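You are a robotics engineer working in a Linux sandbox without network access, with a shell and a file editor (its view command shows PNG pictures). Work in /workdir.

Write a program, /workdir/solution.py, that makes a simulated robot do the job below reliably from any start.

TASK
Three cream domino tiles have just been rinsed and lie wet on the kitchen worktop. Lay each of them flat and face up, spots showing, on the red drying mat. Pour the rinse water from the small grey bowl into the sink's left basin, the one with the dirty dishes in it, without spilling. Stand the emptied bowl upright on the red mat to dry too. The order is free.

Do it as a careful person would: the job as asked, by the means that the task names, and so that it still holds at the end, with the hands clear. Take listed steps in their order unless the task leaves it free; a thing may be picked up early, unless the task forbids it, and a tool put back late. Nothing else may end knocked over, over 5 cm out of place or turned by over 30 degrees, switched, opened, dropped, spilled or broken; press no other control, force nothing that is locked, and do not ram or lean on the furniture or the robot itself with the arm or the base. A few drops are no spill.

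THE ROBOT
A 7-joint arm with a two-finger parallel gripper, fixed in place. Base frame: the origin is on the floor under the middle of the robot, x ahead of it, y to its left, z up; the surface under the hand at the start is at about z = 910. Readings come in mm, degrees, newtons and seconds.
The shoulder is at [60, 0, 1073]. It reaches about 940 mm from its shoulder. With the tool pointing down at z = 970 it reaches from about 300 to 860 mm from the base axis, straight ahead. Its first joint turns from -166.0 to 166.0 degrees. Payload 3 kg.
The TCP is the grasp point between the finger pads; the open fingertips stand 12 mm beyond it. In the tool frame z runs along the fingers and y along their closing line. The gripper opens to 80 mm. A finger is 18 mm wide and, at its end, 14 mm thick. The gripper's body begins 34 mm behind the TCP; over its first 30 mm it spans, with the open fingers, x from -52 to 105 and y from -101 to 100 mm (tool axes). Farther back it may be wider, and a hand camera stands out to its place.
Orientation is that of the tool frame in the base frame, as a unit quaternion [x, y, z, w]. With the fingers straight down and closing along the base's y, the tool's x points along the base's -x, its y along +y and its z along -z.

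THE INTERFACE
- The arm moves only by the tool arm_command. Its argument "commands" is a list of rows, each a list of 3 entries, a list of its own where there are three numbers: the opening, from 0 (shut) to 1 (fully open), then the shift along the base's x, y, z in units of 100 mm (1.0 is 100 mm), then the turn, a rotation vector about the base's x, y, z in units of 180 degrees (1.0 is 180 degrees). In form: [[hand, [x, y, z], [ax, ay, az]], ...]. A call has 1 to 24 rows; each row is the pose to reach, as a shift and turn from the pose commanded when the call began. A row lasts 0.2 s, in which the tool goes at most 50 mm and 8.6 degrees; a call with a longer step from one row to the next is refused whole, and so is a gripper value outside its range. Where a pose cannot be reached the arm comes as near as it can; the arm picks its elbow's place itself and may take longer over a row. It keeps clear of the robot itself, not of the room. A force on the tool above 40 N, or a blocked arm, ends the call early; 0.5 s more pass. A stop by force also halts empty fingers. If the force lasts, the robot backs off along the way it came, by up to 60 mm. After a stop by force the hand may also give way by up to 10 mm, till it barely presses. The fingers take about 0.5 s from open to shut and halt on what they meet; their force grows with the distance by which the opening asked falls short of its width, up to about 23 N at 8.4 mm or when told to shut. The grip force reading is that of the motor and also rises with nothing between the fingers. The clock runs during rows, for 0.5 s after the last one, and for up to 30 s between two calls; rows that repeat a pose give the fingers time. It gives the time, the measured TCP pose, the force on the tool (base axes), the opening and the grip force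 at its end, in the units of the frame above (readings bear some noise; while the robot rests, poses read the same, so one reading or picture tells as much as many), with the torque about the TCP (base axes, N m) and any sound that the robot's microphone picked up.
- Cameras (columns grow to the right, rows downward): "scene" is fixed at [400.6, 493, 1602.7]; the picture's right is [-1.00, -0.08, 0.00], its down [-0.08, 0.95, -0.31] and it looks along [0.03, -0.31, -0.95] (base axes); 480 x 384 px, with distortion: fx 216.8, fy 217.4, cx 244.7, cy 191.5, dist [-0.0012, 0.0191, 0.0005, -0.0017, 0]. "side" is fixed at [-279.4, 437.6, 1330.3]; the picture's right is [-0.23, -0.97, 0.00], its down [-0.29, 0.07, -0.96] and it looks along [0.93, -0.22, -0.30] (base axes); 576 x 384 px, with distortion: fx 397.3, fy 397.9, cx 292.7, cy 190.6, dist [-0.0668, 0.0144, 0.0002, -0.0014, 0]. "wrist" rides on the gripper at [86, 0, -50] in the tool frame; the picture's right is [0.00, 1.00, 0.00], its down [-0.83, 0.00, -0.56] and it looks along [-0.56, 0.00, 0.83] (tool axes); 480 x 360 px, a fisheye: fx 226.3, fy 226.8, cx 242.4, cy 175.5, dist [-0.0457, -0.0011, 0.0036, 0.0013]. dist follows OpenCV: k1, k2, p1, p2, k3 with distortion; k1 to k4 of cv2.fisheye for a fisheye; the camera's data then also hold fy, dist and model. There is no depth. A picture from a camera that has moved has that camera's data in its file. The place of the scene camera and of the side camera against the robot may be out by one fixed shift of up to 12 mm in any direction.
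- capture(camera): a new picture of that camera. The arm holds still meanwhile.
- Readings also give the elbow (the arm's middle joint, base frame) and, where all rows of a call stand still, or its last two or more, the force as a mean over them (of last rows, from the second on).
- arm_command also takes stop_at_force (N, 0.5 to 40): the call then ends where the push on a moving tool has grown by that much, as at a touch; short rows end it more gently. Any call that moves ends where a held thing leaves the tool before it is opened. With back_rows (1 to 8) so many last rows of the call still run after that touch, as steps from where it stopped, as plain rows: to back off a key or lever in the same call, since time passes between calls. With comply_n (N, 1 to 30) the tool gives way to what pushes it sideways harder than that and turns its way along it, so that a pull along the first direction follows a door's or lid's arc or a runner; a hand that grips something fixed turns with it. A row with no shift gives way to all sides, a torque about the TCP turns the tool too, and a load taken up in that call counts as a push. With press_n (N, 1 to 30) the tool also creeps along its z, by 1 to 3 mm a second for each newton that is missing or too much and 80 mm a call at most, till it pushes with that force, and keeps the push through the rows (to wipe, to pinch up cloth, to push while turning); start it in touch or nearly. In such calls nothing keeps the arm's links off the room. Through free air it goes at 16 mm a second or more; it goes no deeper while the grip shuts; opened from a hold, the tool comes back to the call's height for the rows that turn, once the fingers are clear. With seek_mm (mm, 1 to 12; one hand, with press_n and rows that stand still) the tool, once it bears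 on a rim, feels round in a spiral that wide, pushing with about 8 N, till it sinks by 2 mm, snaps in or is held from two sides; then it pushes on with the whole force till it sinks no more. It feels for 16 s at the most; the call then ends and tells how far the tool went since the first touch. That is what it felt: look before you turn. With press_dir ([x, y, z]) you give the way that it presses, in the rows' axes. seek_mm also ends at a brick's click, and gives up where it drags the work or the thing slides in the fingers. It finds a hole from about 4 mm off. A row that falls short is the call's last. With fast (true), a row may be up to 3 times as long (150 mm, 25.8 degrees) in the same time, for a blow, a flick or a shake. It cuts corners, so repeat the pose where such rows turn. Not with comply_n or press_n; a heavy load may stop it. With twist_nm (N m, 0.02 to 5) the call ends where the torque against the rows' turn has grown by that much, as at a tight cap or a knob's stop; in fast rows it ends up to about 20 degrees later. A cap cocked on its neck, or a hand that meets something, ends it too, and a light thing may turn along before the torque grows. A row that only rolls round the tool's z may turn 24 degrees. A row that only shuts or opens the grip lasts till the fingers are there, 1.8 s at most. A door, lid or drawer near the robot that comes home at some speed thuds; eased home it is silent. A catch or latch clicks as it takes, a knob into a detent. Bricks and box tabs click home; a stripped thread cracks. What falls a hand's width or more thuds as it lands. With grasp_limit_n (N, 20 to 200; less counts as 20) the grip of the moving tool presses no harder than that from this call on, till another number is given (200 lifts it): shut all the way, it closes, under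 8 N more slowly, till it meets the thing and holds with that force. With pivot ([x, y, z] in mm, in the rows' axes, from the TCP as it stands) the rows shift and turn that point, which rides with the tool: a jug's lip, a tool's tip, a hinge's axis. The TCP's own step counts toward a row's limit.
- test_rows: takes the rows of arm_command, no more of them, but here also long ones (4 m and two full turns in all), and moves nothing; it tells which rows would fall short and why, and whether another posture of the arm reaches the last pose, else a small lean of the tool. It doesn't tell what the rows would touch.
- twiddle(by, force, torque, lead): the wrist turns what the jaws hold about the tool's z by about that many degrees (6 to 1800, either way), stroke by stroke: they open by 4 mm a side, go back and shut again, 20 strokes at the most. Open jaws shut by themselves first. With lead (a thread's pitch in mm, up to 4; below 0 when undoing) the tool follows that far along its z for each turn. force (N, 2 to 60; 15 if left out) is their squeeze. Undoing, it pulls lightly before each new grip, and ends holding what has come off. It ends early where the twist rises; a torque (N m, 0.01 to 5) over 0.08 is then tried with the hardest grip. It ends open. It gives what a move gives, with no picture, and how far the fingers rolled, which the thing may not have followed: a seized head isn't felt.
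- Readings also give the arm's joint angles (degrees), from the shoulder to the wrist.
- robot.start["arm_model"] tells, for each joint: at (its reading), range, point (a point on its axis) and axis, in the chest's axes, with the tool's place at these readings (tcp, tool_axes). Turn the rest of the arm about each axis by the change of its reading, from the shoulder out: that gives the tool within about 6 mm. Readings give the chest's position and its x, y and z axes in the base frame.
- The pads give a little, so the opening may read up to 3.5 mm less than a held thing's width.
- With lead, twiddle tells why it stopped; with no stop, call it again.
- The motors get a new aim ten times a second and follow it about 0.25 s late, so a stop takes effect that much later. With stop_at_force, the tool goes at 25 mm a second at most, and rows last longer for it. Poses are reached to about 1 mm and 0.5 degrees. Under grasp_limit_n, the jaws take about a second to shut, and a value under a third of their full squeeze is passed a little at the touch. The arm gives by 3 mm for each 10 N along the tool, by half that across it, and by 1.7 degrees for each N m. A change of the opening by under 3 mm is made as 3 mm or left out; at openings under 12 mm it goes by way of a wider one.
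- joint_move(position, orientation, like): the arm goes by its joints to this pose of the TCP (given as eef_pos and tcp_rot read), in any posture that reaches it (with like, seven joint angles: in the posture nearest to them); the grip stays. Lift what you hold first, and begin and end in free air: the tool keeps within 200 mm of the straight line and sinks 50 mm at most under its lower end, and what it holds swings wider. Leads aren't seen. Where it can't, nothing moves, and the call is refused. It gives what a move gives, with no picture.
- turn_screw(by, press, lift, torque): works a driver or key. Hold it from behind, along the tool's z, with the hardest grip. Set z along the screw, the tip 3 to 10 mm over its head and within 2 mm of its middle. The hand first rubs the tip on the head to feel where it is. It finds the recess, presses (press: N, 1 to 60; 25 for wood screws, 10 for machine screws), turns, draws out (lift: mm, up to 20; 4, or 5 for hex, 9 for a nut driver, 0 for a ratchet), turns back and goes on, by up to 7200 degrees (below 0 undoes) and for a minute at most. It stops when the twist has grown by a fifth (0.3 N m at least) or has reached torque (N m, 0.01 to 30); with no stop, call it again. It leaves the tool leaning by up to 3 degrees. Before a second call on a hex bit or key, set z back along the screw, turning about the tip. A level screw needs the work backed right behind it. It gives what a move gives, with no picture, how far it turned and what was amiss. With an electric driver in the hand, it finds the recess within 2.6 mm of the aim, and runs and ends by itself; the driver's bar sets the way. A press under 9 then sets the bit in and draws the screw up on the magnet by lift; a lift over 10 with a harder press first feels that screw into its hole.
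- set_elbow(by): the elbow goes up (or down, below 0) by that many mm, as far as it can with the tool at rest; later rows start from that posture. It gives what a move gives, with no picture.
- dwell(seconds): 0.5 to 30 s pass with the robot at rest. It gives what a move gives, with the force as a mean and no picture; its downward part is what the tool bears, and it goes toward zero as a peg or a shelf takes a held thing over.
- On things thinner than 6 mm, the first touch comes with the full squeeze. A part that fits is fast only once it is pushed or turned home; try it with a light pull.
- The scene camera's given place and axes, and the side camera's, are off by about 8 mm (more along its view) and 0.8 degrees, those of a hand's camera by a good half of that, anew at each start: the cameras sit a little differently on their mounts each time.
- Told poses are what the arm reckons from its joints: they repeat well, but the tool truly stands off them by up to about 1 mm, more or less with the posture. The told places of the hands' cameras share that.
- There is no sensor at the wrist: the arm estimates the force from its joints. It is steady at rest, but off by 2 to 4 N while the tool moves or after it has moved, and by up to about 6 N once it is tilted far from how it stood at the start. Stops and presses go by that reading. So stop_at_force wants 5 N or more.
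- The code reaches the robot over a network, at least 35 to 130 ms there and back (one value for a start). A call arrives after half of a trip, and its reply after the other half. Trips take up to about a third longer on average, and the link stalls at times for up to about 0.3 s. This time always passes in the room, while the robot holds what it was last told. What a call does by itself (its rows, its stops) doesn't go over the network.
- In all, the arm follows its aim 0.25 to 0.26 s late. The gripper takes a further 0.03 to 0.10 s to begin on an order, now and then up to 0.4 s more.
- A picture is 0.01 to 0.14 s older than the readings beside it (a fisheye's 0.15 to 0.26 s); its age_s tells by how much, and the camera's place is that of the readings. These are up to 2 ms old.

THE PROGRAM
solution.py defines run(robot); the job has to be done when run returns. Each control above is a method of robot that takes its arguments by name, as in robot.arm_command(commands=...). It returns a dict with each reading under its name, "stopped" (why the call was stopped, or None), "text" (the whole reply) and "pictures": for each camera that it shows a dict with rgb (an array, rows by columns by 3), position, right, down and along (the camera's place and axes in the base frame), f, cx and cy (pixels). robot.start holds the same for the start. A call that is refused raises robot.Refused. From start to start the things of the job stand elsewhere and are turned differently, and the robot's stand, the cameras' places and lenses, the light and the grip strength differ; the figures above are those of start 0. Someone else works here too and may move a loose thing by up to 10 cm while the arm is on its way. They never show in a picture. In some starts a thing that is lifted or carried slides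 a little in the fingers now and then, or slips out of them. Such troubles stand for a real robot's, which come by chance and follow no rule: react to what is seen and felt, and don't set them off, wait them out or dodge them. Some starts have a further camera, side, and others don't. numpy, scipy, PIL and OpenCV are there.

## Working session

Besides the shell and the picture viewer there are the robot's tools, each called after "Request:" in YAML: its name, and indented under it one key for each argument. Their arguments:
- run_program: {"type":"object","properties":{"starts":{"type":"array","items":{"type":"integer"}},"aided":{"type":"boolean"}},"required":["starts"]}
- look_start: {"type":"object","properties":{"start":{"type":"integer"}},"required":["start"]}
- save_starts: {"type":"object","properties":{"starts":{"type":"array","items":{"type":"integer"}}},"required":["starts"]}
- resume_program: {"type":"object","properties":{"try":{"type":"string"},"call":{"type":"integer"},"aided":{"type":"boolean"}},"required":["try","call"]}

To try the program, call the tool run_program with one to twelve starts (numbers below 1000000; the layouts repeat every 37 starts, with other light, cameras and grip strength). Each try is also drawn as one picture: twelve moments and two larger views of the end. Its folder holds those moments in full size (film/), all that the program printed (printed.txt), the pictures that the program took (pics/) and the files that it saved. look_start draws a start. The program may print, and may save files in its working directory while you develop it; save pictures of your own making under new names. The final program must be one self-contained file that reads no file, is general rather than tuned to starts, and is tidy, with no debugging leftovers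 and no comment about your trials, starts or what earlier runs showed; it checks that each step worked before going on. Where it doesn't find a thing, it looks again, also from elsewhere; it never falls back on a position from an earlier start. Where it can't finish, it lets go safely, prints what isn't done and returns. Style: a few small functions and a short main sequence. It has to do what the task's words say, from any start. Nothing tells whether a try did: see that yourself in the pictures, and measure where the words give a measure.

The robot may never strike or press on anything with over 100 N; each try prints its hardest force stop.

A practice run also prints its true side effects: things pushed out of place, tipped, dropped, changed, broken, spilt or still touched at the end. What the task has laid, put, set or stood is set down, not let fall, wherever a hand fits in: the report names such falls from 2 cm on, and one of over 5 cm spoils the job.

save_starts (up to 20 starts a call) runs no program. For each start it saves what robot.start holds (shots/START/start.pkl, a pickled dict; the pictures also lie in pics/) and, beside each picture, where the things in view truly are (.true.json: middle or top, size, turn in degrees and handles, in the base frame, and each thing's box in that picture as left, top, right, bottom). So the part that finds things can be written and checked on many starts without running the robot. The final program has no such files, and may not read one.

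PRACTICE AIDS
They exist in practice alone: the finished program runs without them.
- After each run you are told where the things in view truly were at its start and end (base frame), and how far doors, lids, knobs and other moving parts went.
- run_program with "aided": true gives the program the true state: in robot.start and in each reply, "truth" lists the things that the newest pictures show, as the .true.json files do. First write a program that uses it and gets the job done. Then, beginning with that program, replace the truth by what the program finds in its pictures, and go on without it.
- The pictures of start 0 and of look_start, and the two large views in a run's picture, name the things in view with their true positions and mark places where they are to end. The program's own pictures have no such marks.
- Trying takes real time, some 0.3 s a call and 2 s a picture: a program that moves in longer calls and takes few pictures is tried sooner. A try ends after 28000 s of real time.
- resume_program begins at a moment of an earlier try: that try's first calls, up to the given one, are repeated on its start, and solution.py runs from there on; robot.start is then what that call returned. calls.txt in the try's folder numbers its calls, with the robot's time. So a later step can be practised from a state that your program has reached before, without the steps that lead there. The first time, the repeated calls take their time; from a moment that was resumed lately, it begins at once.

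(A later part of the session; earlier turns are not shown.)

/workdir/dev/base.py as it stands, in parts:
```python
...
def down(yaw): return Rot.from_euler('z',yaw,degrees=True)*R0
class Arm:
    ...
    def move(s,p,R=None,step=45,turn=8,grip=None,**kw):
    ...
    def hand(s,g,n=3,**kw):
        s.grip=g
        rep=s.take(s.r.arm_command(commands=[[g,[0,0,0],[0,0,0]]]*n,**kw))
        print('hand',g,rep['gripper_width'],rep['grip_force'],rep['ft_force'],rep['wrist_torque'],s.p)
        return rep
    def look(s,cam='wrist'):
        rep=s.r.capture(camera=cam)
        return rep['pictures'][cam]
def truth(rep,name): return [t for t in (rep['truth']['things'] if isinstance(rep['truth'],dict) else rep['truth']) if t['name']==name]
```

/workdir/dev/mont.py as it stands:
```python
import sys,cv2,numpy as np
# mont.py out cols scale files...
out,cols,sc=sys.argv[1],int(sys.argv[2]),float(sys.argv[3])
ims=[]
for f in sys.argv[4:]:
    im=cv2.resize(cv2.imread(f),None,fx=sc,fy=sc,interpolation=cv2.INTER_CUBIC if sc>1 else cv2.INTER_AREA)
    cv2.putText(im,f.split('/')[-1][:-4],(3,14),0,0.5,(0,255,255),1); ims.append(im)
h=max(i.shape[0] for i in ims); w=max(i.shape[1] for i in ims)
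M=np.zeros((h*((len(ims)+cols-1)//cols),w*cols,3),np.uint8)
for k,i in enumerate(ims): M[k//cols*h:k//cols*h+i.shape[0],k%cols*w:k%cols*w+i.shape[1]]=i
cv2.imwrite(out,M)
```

View /workdir/runs/003_start0/film.png

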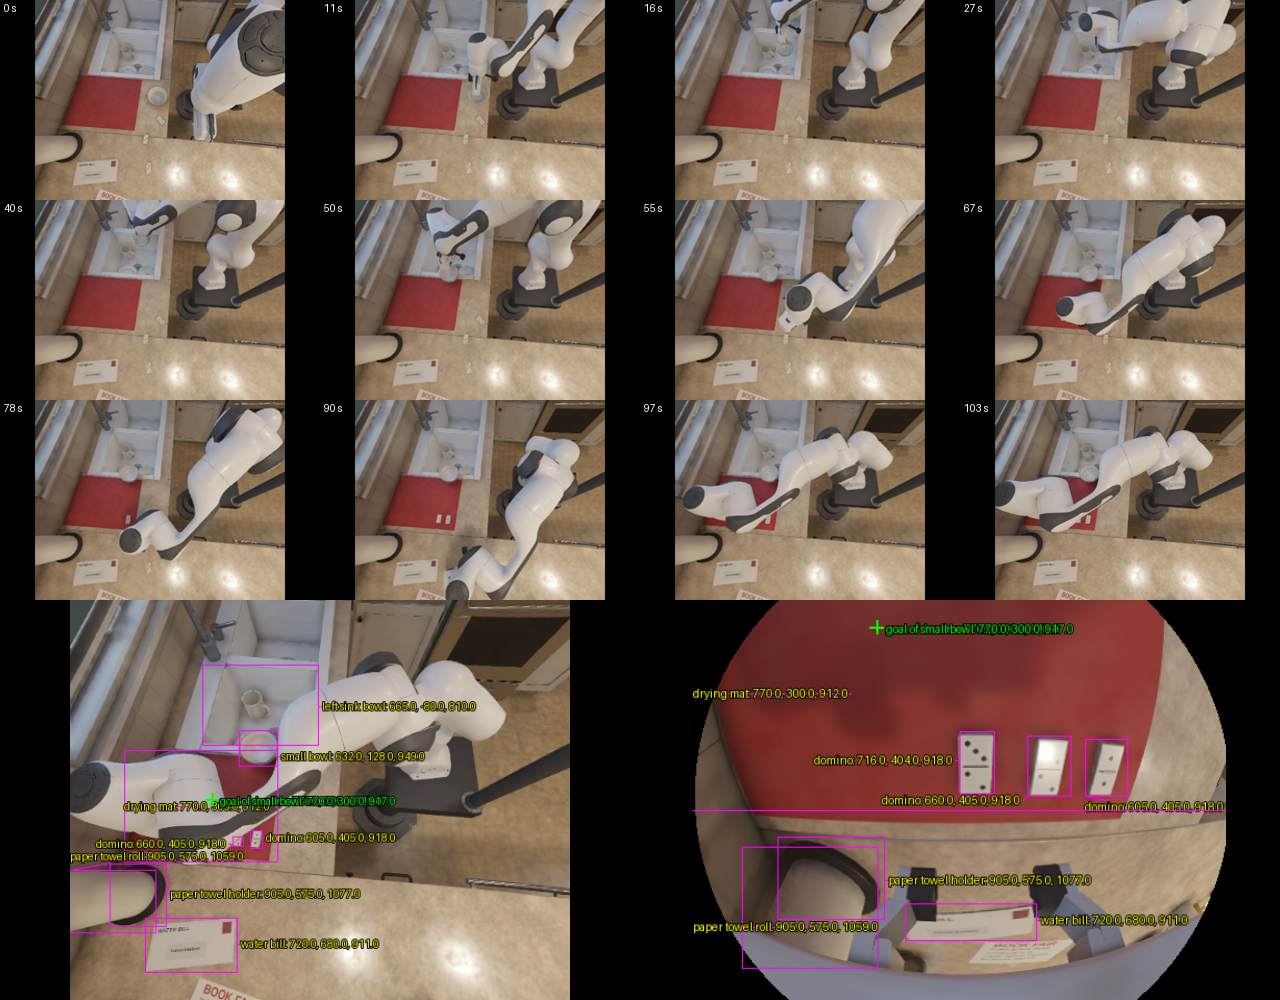

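```bash
cd /workdir/runs/003_start0/pics; python3 /workdir/dev/mont.py /tmp/a.png 4 1 006_wrist.png 009_wrist.png 011_wrist.png 014_wrist.png 021_wrist.png 028_wrist.png 034_wrist.png 037_wrist.png 041_wrist.png 044_wrist.png 050_wrist.png 057_wrist.png 065_wrist.png 067_wrist.png 071_wrist.png 081_wrist.png
python3 - <<'E'
import cv2,numpy as np
ims=[cv2.resize(cv2.imread(f'{n}_side.png')[100:310,210:560],None,fx=1.8,fy=1.8,interpolation=cv2.INTER_CUBIC) for n in ('012','015','022','029','035','038')]
cv2.imwrite('/tmp/b.png',np.vstack([np.hstack(ims[:3]),np.hstack(ims[3:])]))
E
```

```text
(no output)
```

View /tmp/a.png

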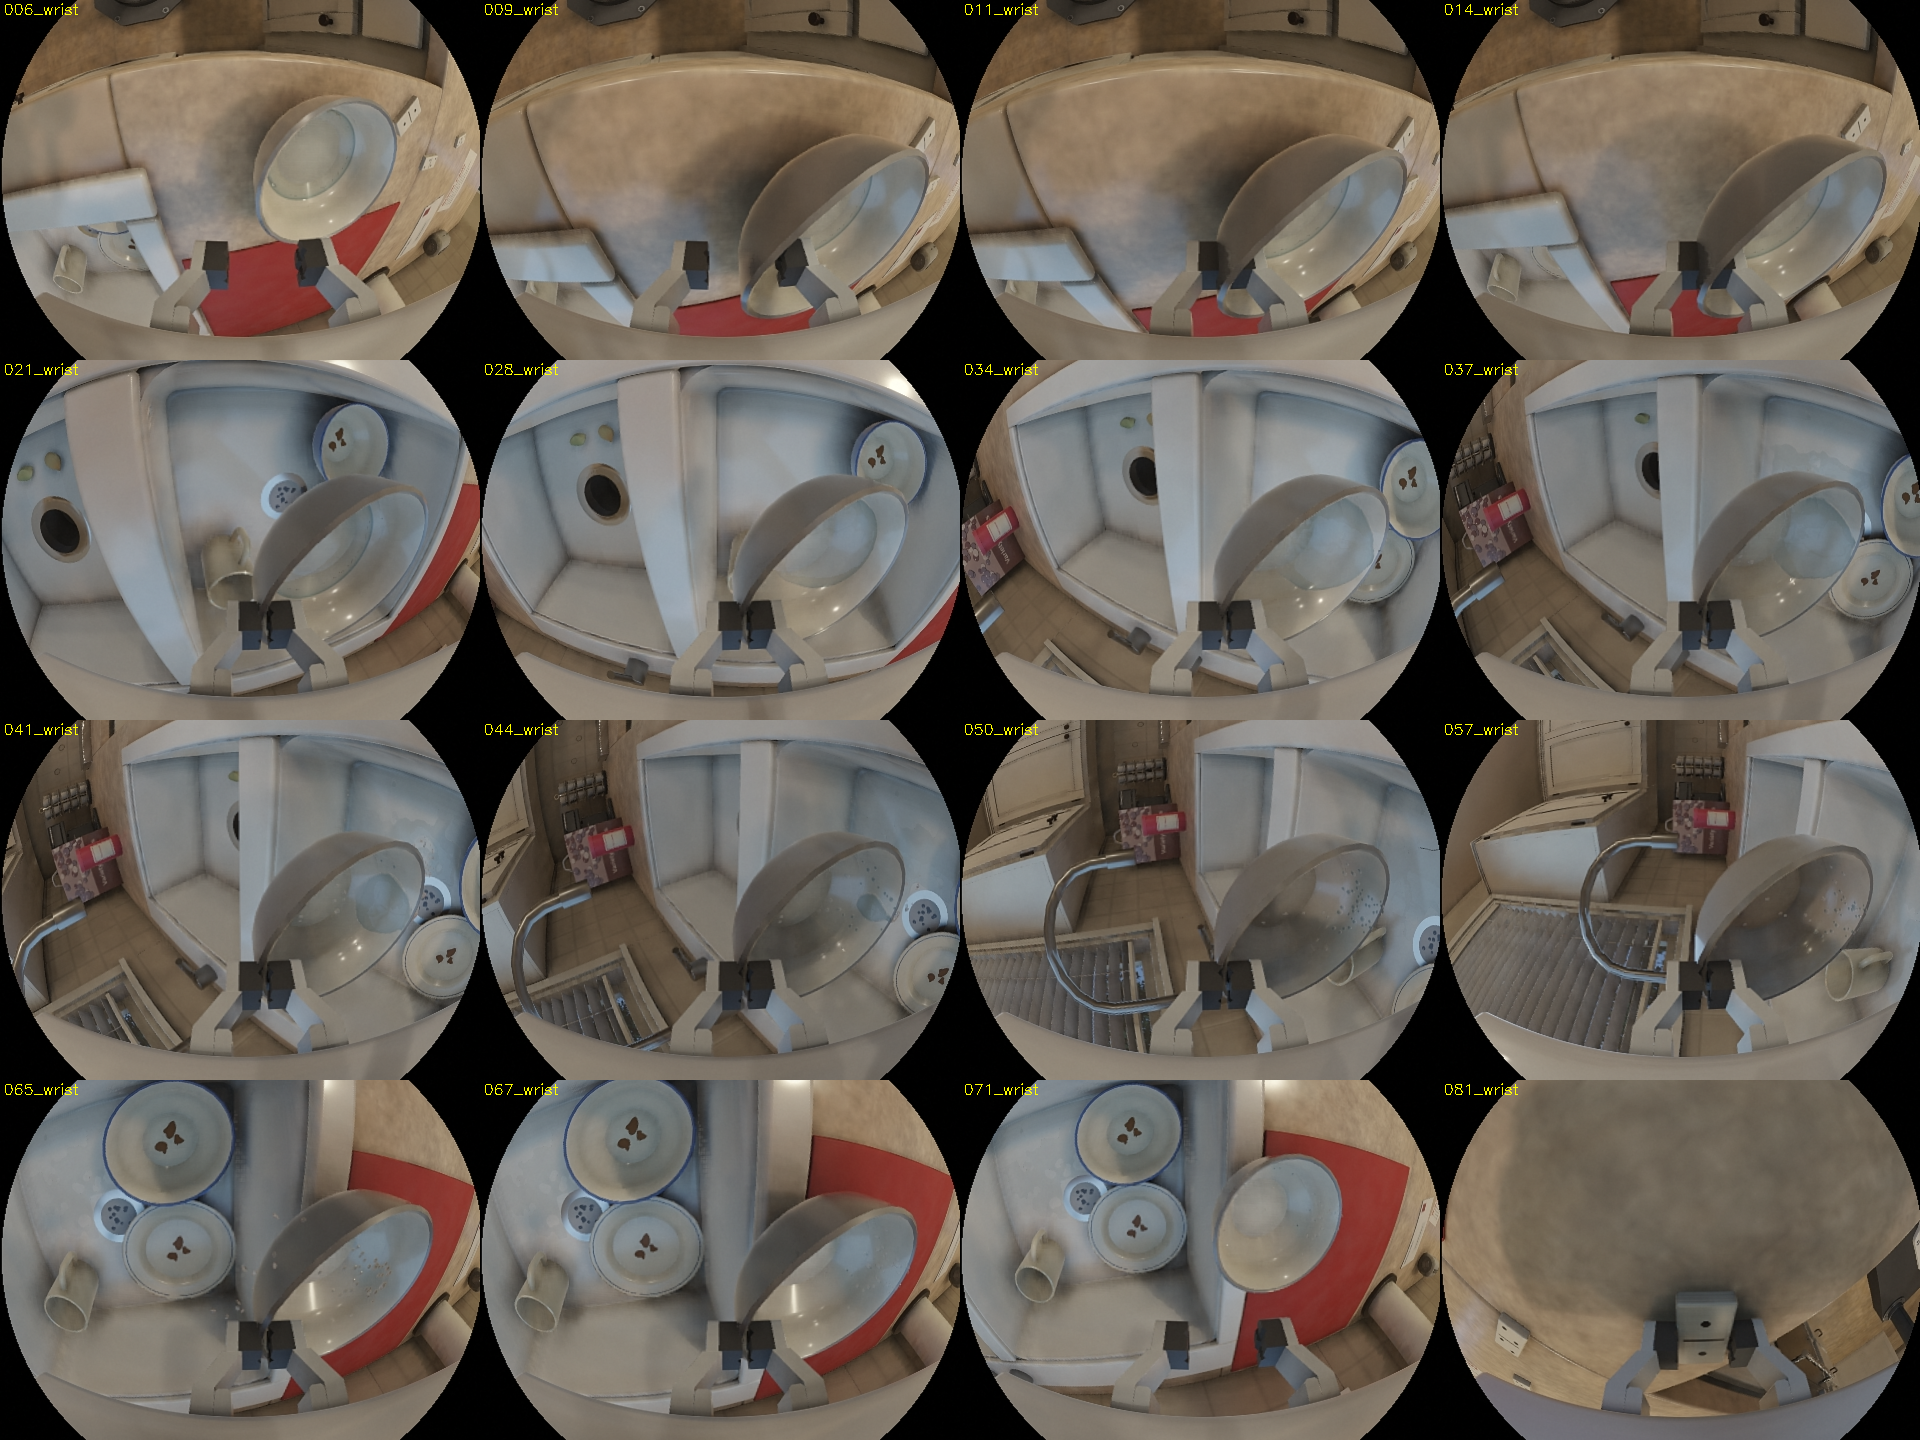

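View /tmp/b.png

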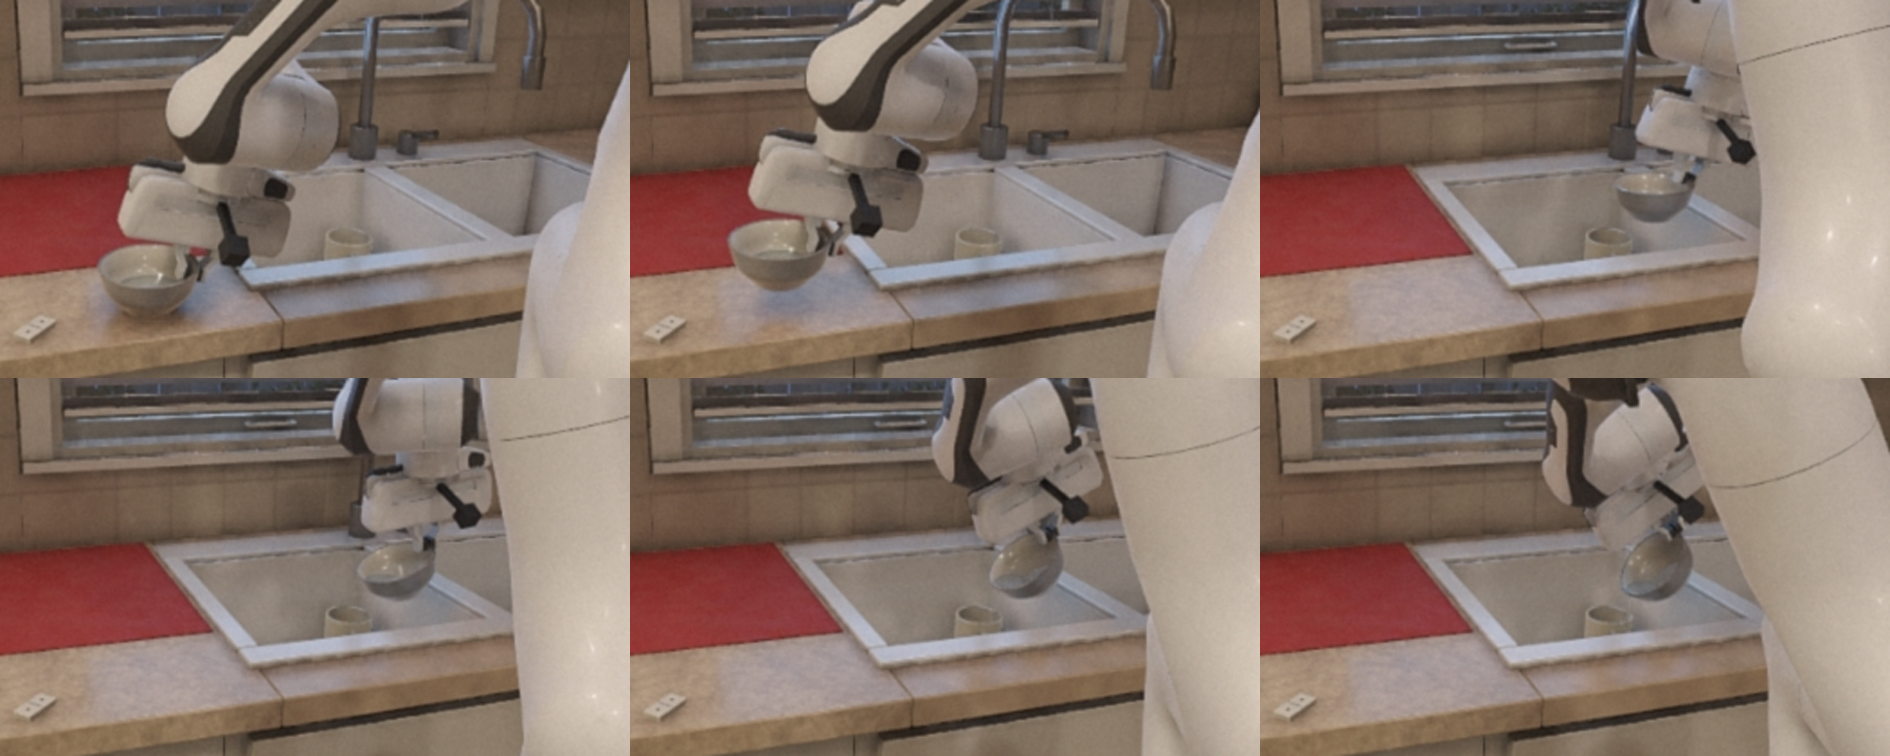

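```bash
cd /workdir/dev; sed -n 1,22p ../runs/003_start0/calls.txt; cat > e3.py <<'E'
def rx(a): return Rot.from_euler('x',a,degrees=True)
def rel(a,name):
    ts=truth(a.rep,name)
    if not ts: print('   rel none'); return
    t=min(ts,key=lambda t:np.linalg.norm(np.array(t['centre'])-a.p))
    print('   rel',name,np.round(a.R.inv().apply(np.array(t['centre'])-a.p),1),'tilt',t['tilt'],'yaw',t['yaw'],t['foot_top_z'],'w',a.rep['gripper_width'],a.rep['grip_force'],[ (k,v) for k,v in a.rep.items() if 'sound' in k or 'heard' in k], {k:v for k,v in t.items() if k not in('name','centre','size','yaw','tilt','foot_top_z')})
def run(robot):
    a=Arm(robot)
    a.move([380,380,1230],down(0)); 
    T=robot.capture(camera='wrist')
    B=np.array(truth(T,'small bowl')[0]['centre']); M=np.array(truth(T,'drying mat')[0]['centre']); S=M+[-105,-380,0]
    Ds=truth(T,'domino')
    R=rx(15)*down(0); z=R.apply([0,0,1])
    g=np.array([B[0],B[1]-53.5,946])
    a.move(g-z*60,R,grip=0.4); T=robot.capture(camera='wrist')
    B2=np.array(truth(T,'small bowl')[0]['centre']); print('BOWL MOVED',B2-B); B=B2
    g=np.array([B[0],B[1]-53.5,946]); a.move(g-z*60,R)
    a.move(g,R,step=10); rel(a,'small bowl')
    a.hand(0,4,); rel(a,'small bowl'); a.look()
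    a.move(g+[0,0,15],R,step=5); rel(a,'small bowl')
    a.move(g+[0,0,60],R,step=8); rel(a,'small bowl'); a.look()
    lip=np.array([0,113.5,17])
    L=np.array([S[0]-70,S[1]+0,1023])
    p0=a.p
    for k in range(1,6):
        a.move(p0+(L-lip-p0)*k/5,R,step=15); rel(a,'small bowl')
    a.look()
    for t in range(20,101,20):
        Q=rx(-t)
        a.move(L-[0,0,min(t,70)*1.0]-Q.apply(lip),Q*R,step=10,turn=2.5); rel(a,'small bowl')
    a.look()
    for t in (70,35,0):
        Q=rx(-t)
        a.move(L-[0,0,min(t,70)*1.0]-Q.apply(lip),Q*R,step=20,turn=5); rel(a,'small bowl')
    P=np.array([M[0]-120,M[1]-85-54.5,950])
    a.move(P+[0,0,56],R,step=25); a.look(); rel(a,'small bowl')
    a.move(P+[0,0,-6],R,step=4,stop_at_force=6); rel(a,'small bowl')
    a.hand(0.4); a.move(a.p-z*70,R,step=20); a.look()
    for k,D in enumerate(Ds):
        c=np.array(D['centre']); yaw=(D['yaw']+90+20)%180-20
        if np.hypot(c[0]-60,c[1])>790: continue
        R=down(yaw)
        a.move([c[0],c[1],1030],R,grip=0.6); T=robot.capture(camera='wrist')
        D=min(truth(T,'domino'),key=lambda t:np.linalg.norm(np.array(t['centre'])-c)); print('TILE MOVED',np.array(D['centre'])-c)
        c=np.array(D['centre']); yaw=(D['yaw']+90+20)%180-20; R=down(yaw)
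        a.move([c[0],c[1],935],R); 
        a.move([c[0],c[1],918],R,step=3,stop_at_force=6); a.move(a.p+[0,0,1.0]); 
        a.hand(0,3); rel(a,'domino')
        a.move([c[0],c[1],960],R,step=15); rel(a,'domino')
        q=np.array([M[0]-165+55*k,M[1]+105,960]); R=down(90)
        a.move([q[0],q[1],970],R,step=30); a.look(); rel(a,'domino'); a.move(q-[0,0,22],R); a.move(q-[0,0,40],R,step=3,stop_at_force=6); rel(a,'domino')
        a.hand(0.5); a.move([q[0],q[1],1030],R); a.look()
E
cat base.py e3.py > ../solution.py
```

```text
1 1.4 s arm_command
2 1.4 s capture
3 1.5 s test_rows
4 1.5 s test_rows
5 3.3 s arm_command
6 3.4 s capture
7 5.3 s arm_command
8 5.4 s capture
9 6.9 s arm_command
10 7.0 s capture
11 7.1 s capture
12 9.0 s arm_command
13 9.1 s capture
14 9.2 s capture
15 10.7 s dwell
16 16.1 s arm_command
17 18.0 s arm_command
18 18.0 s capture
19 18.1 s capture
20 19.5 s arm_command
21 19.5 s capture
22 19.6 s capture
```

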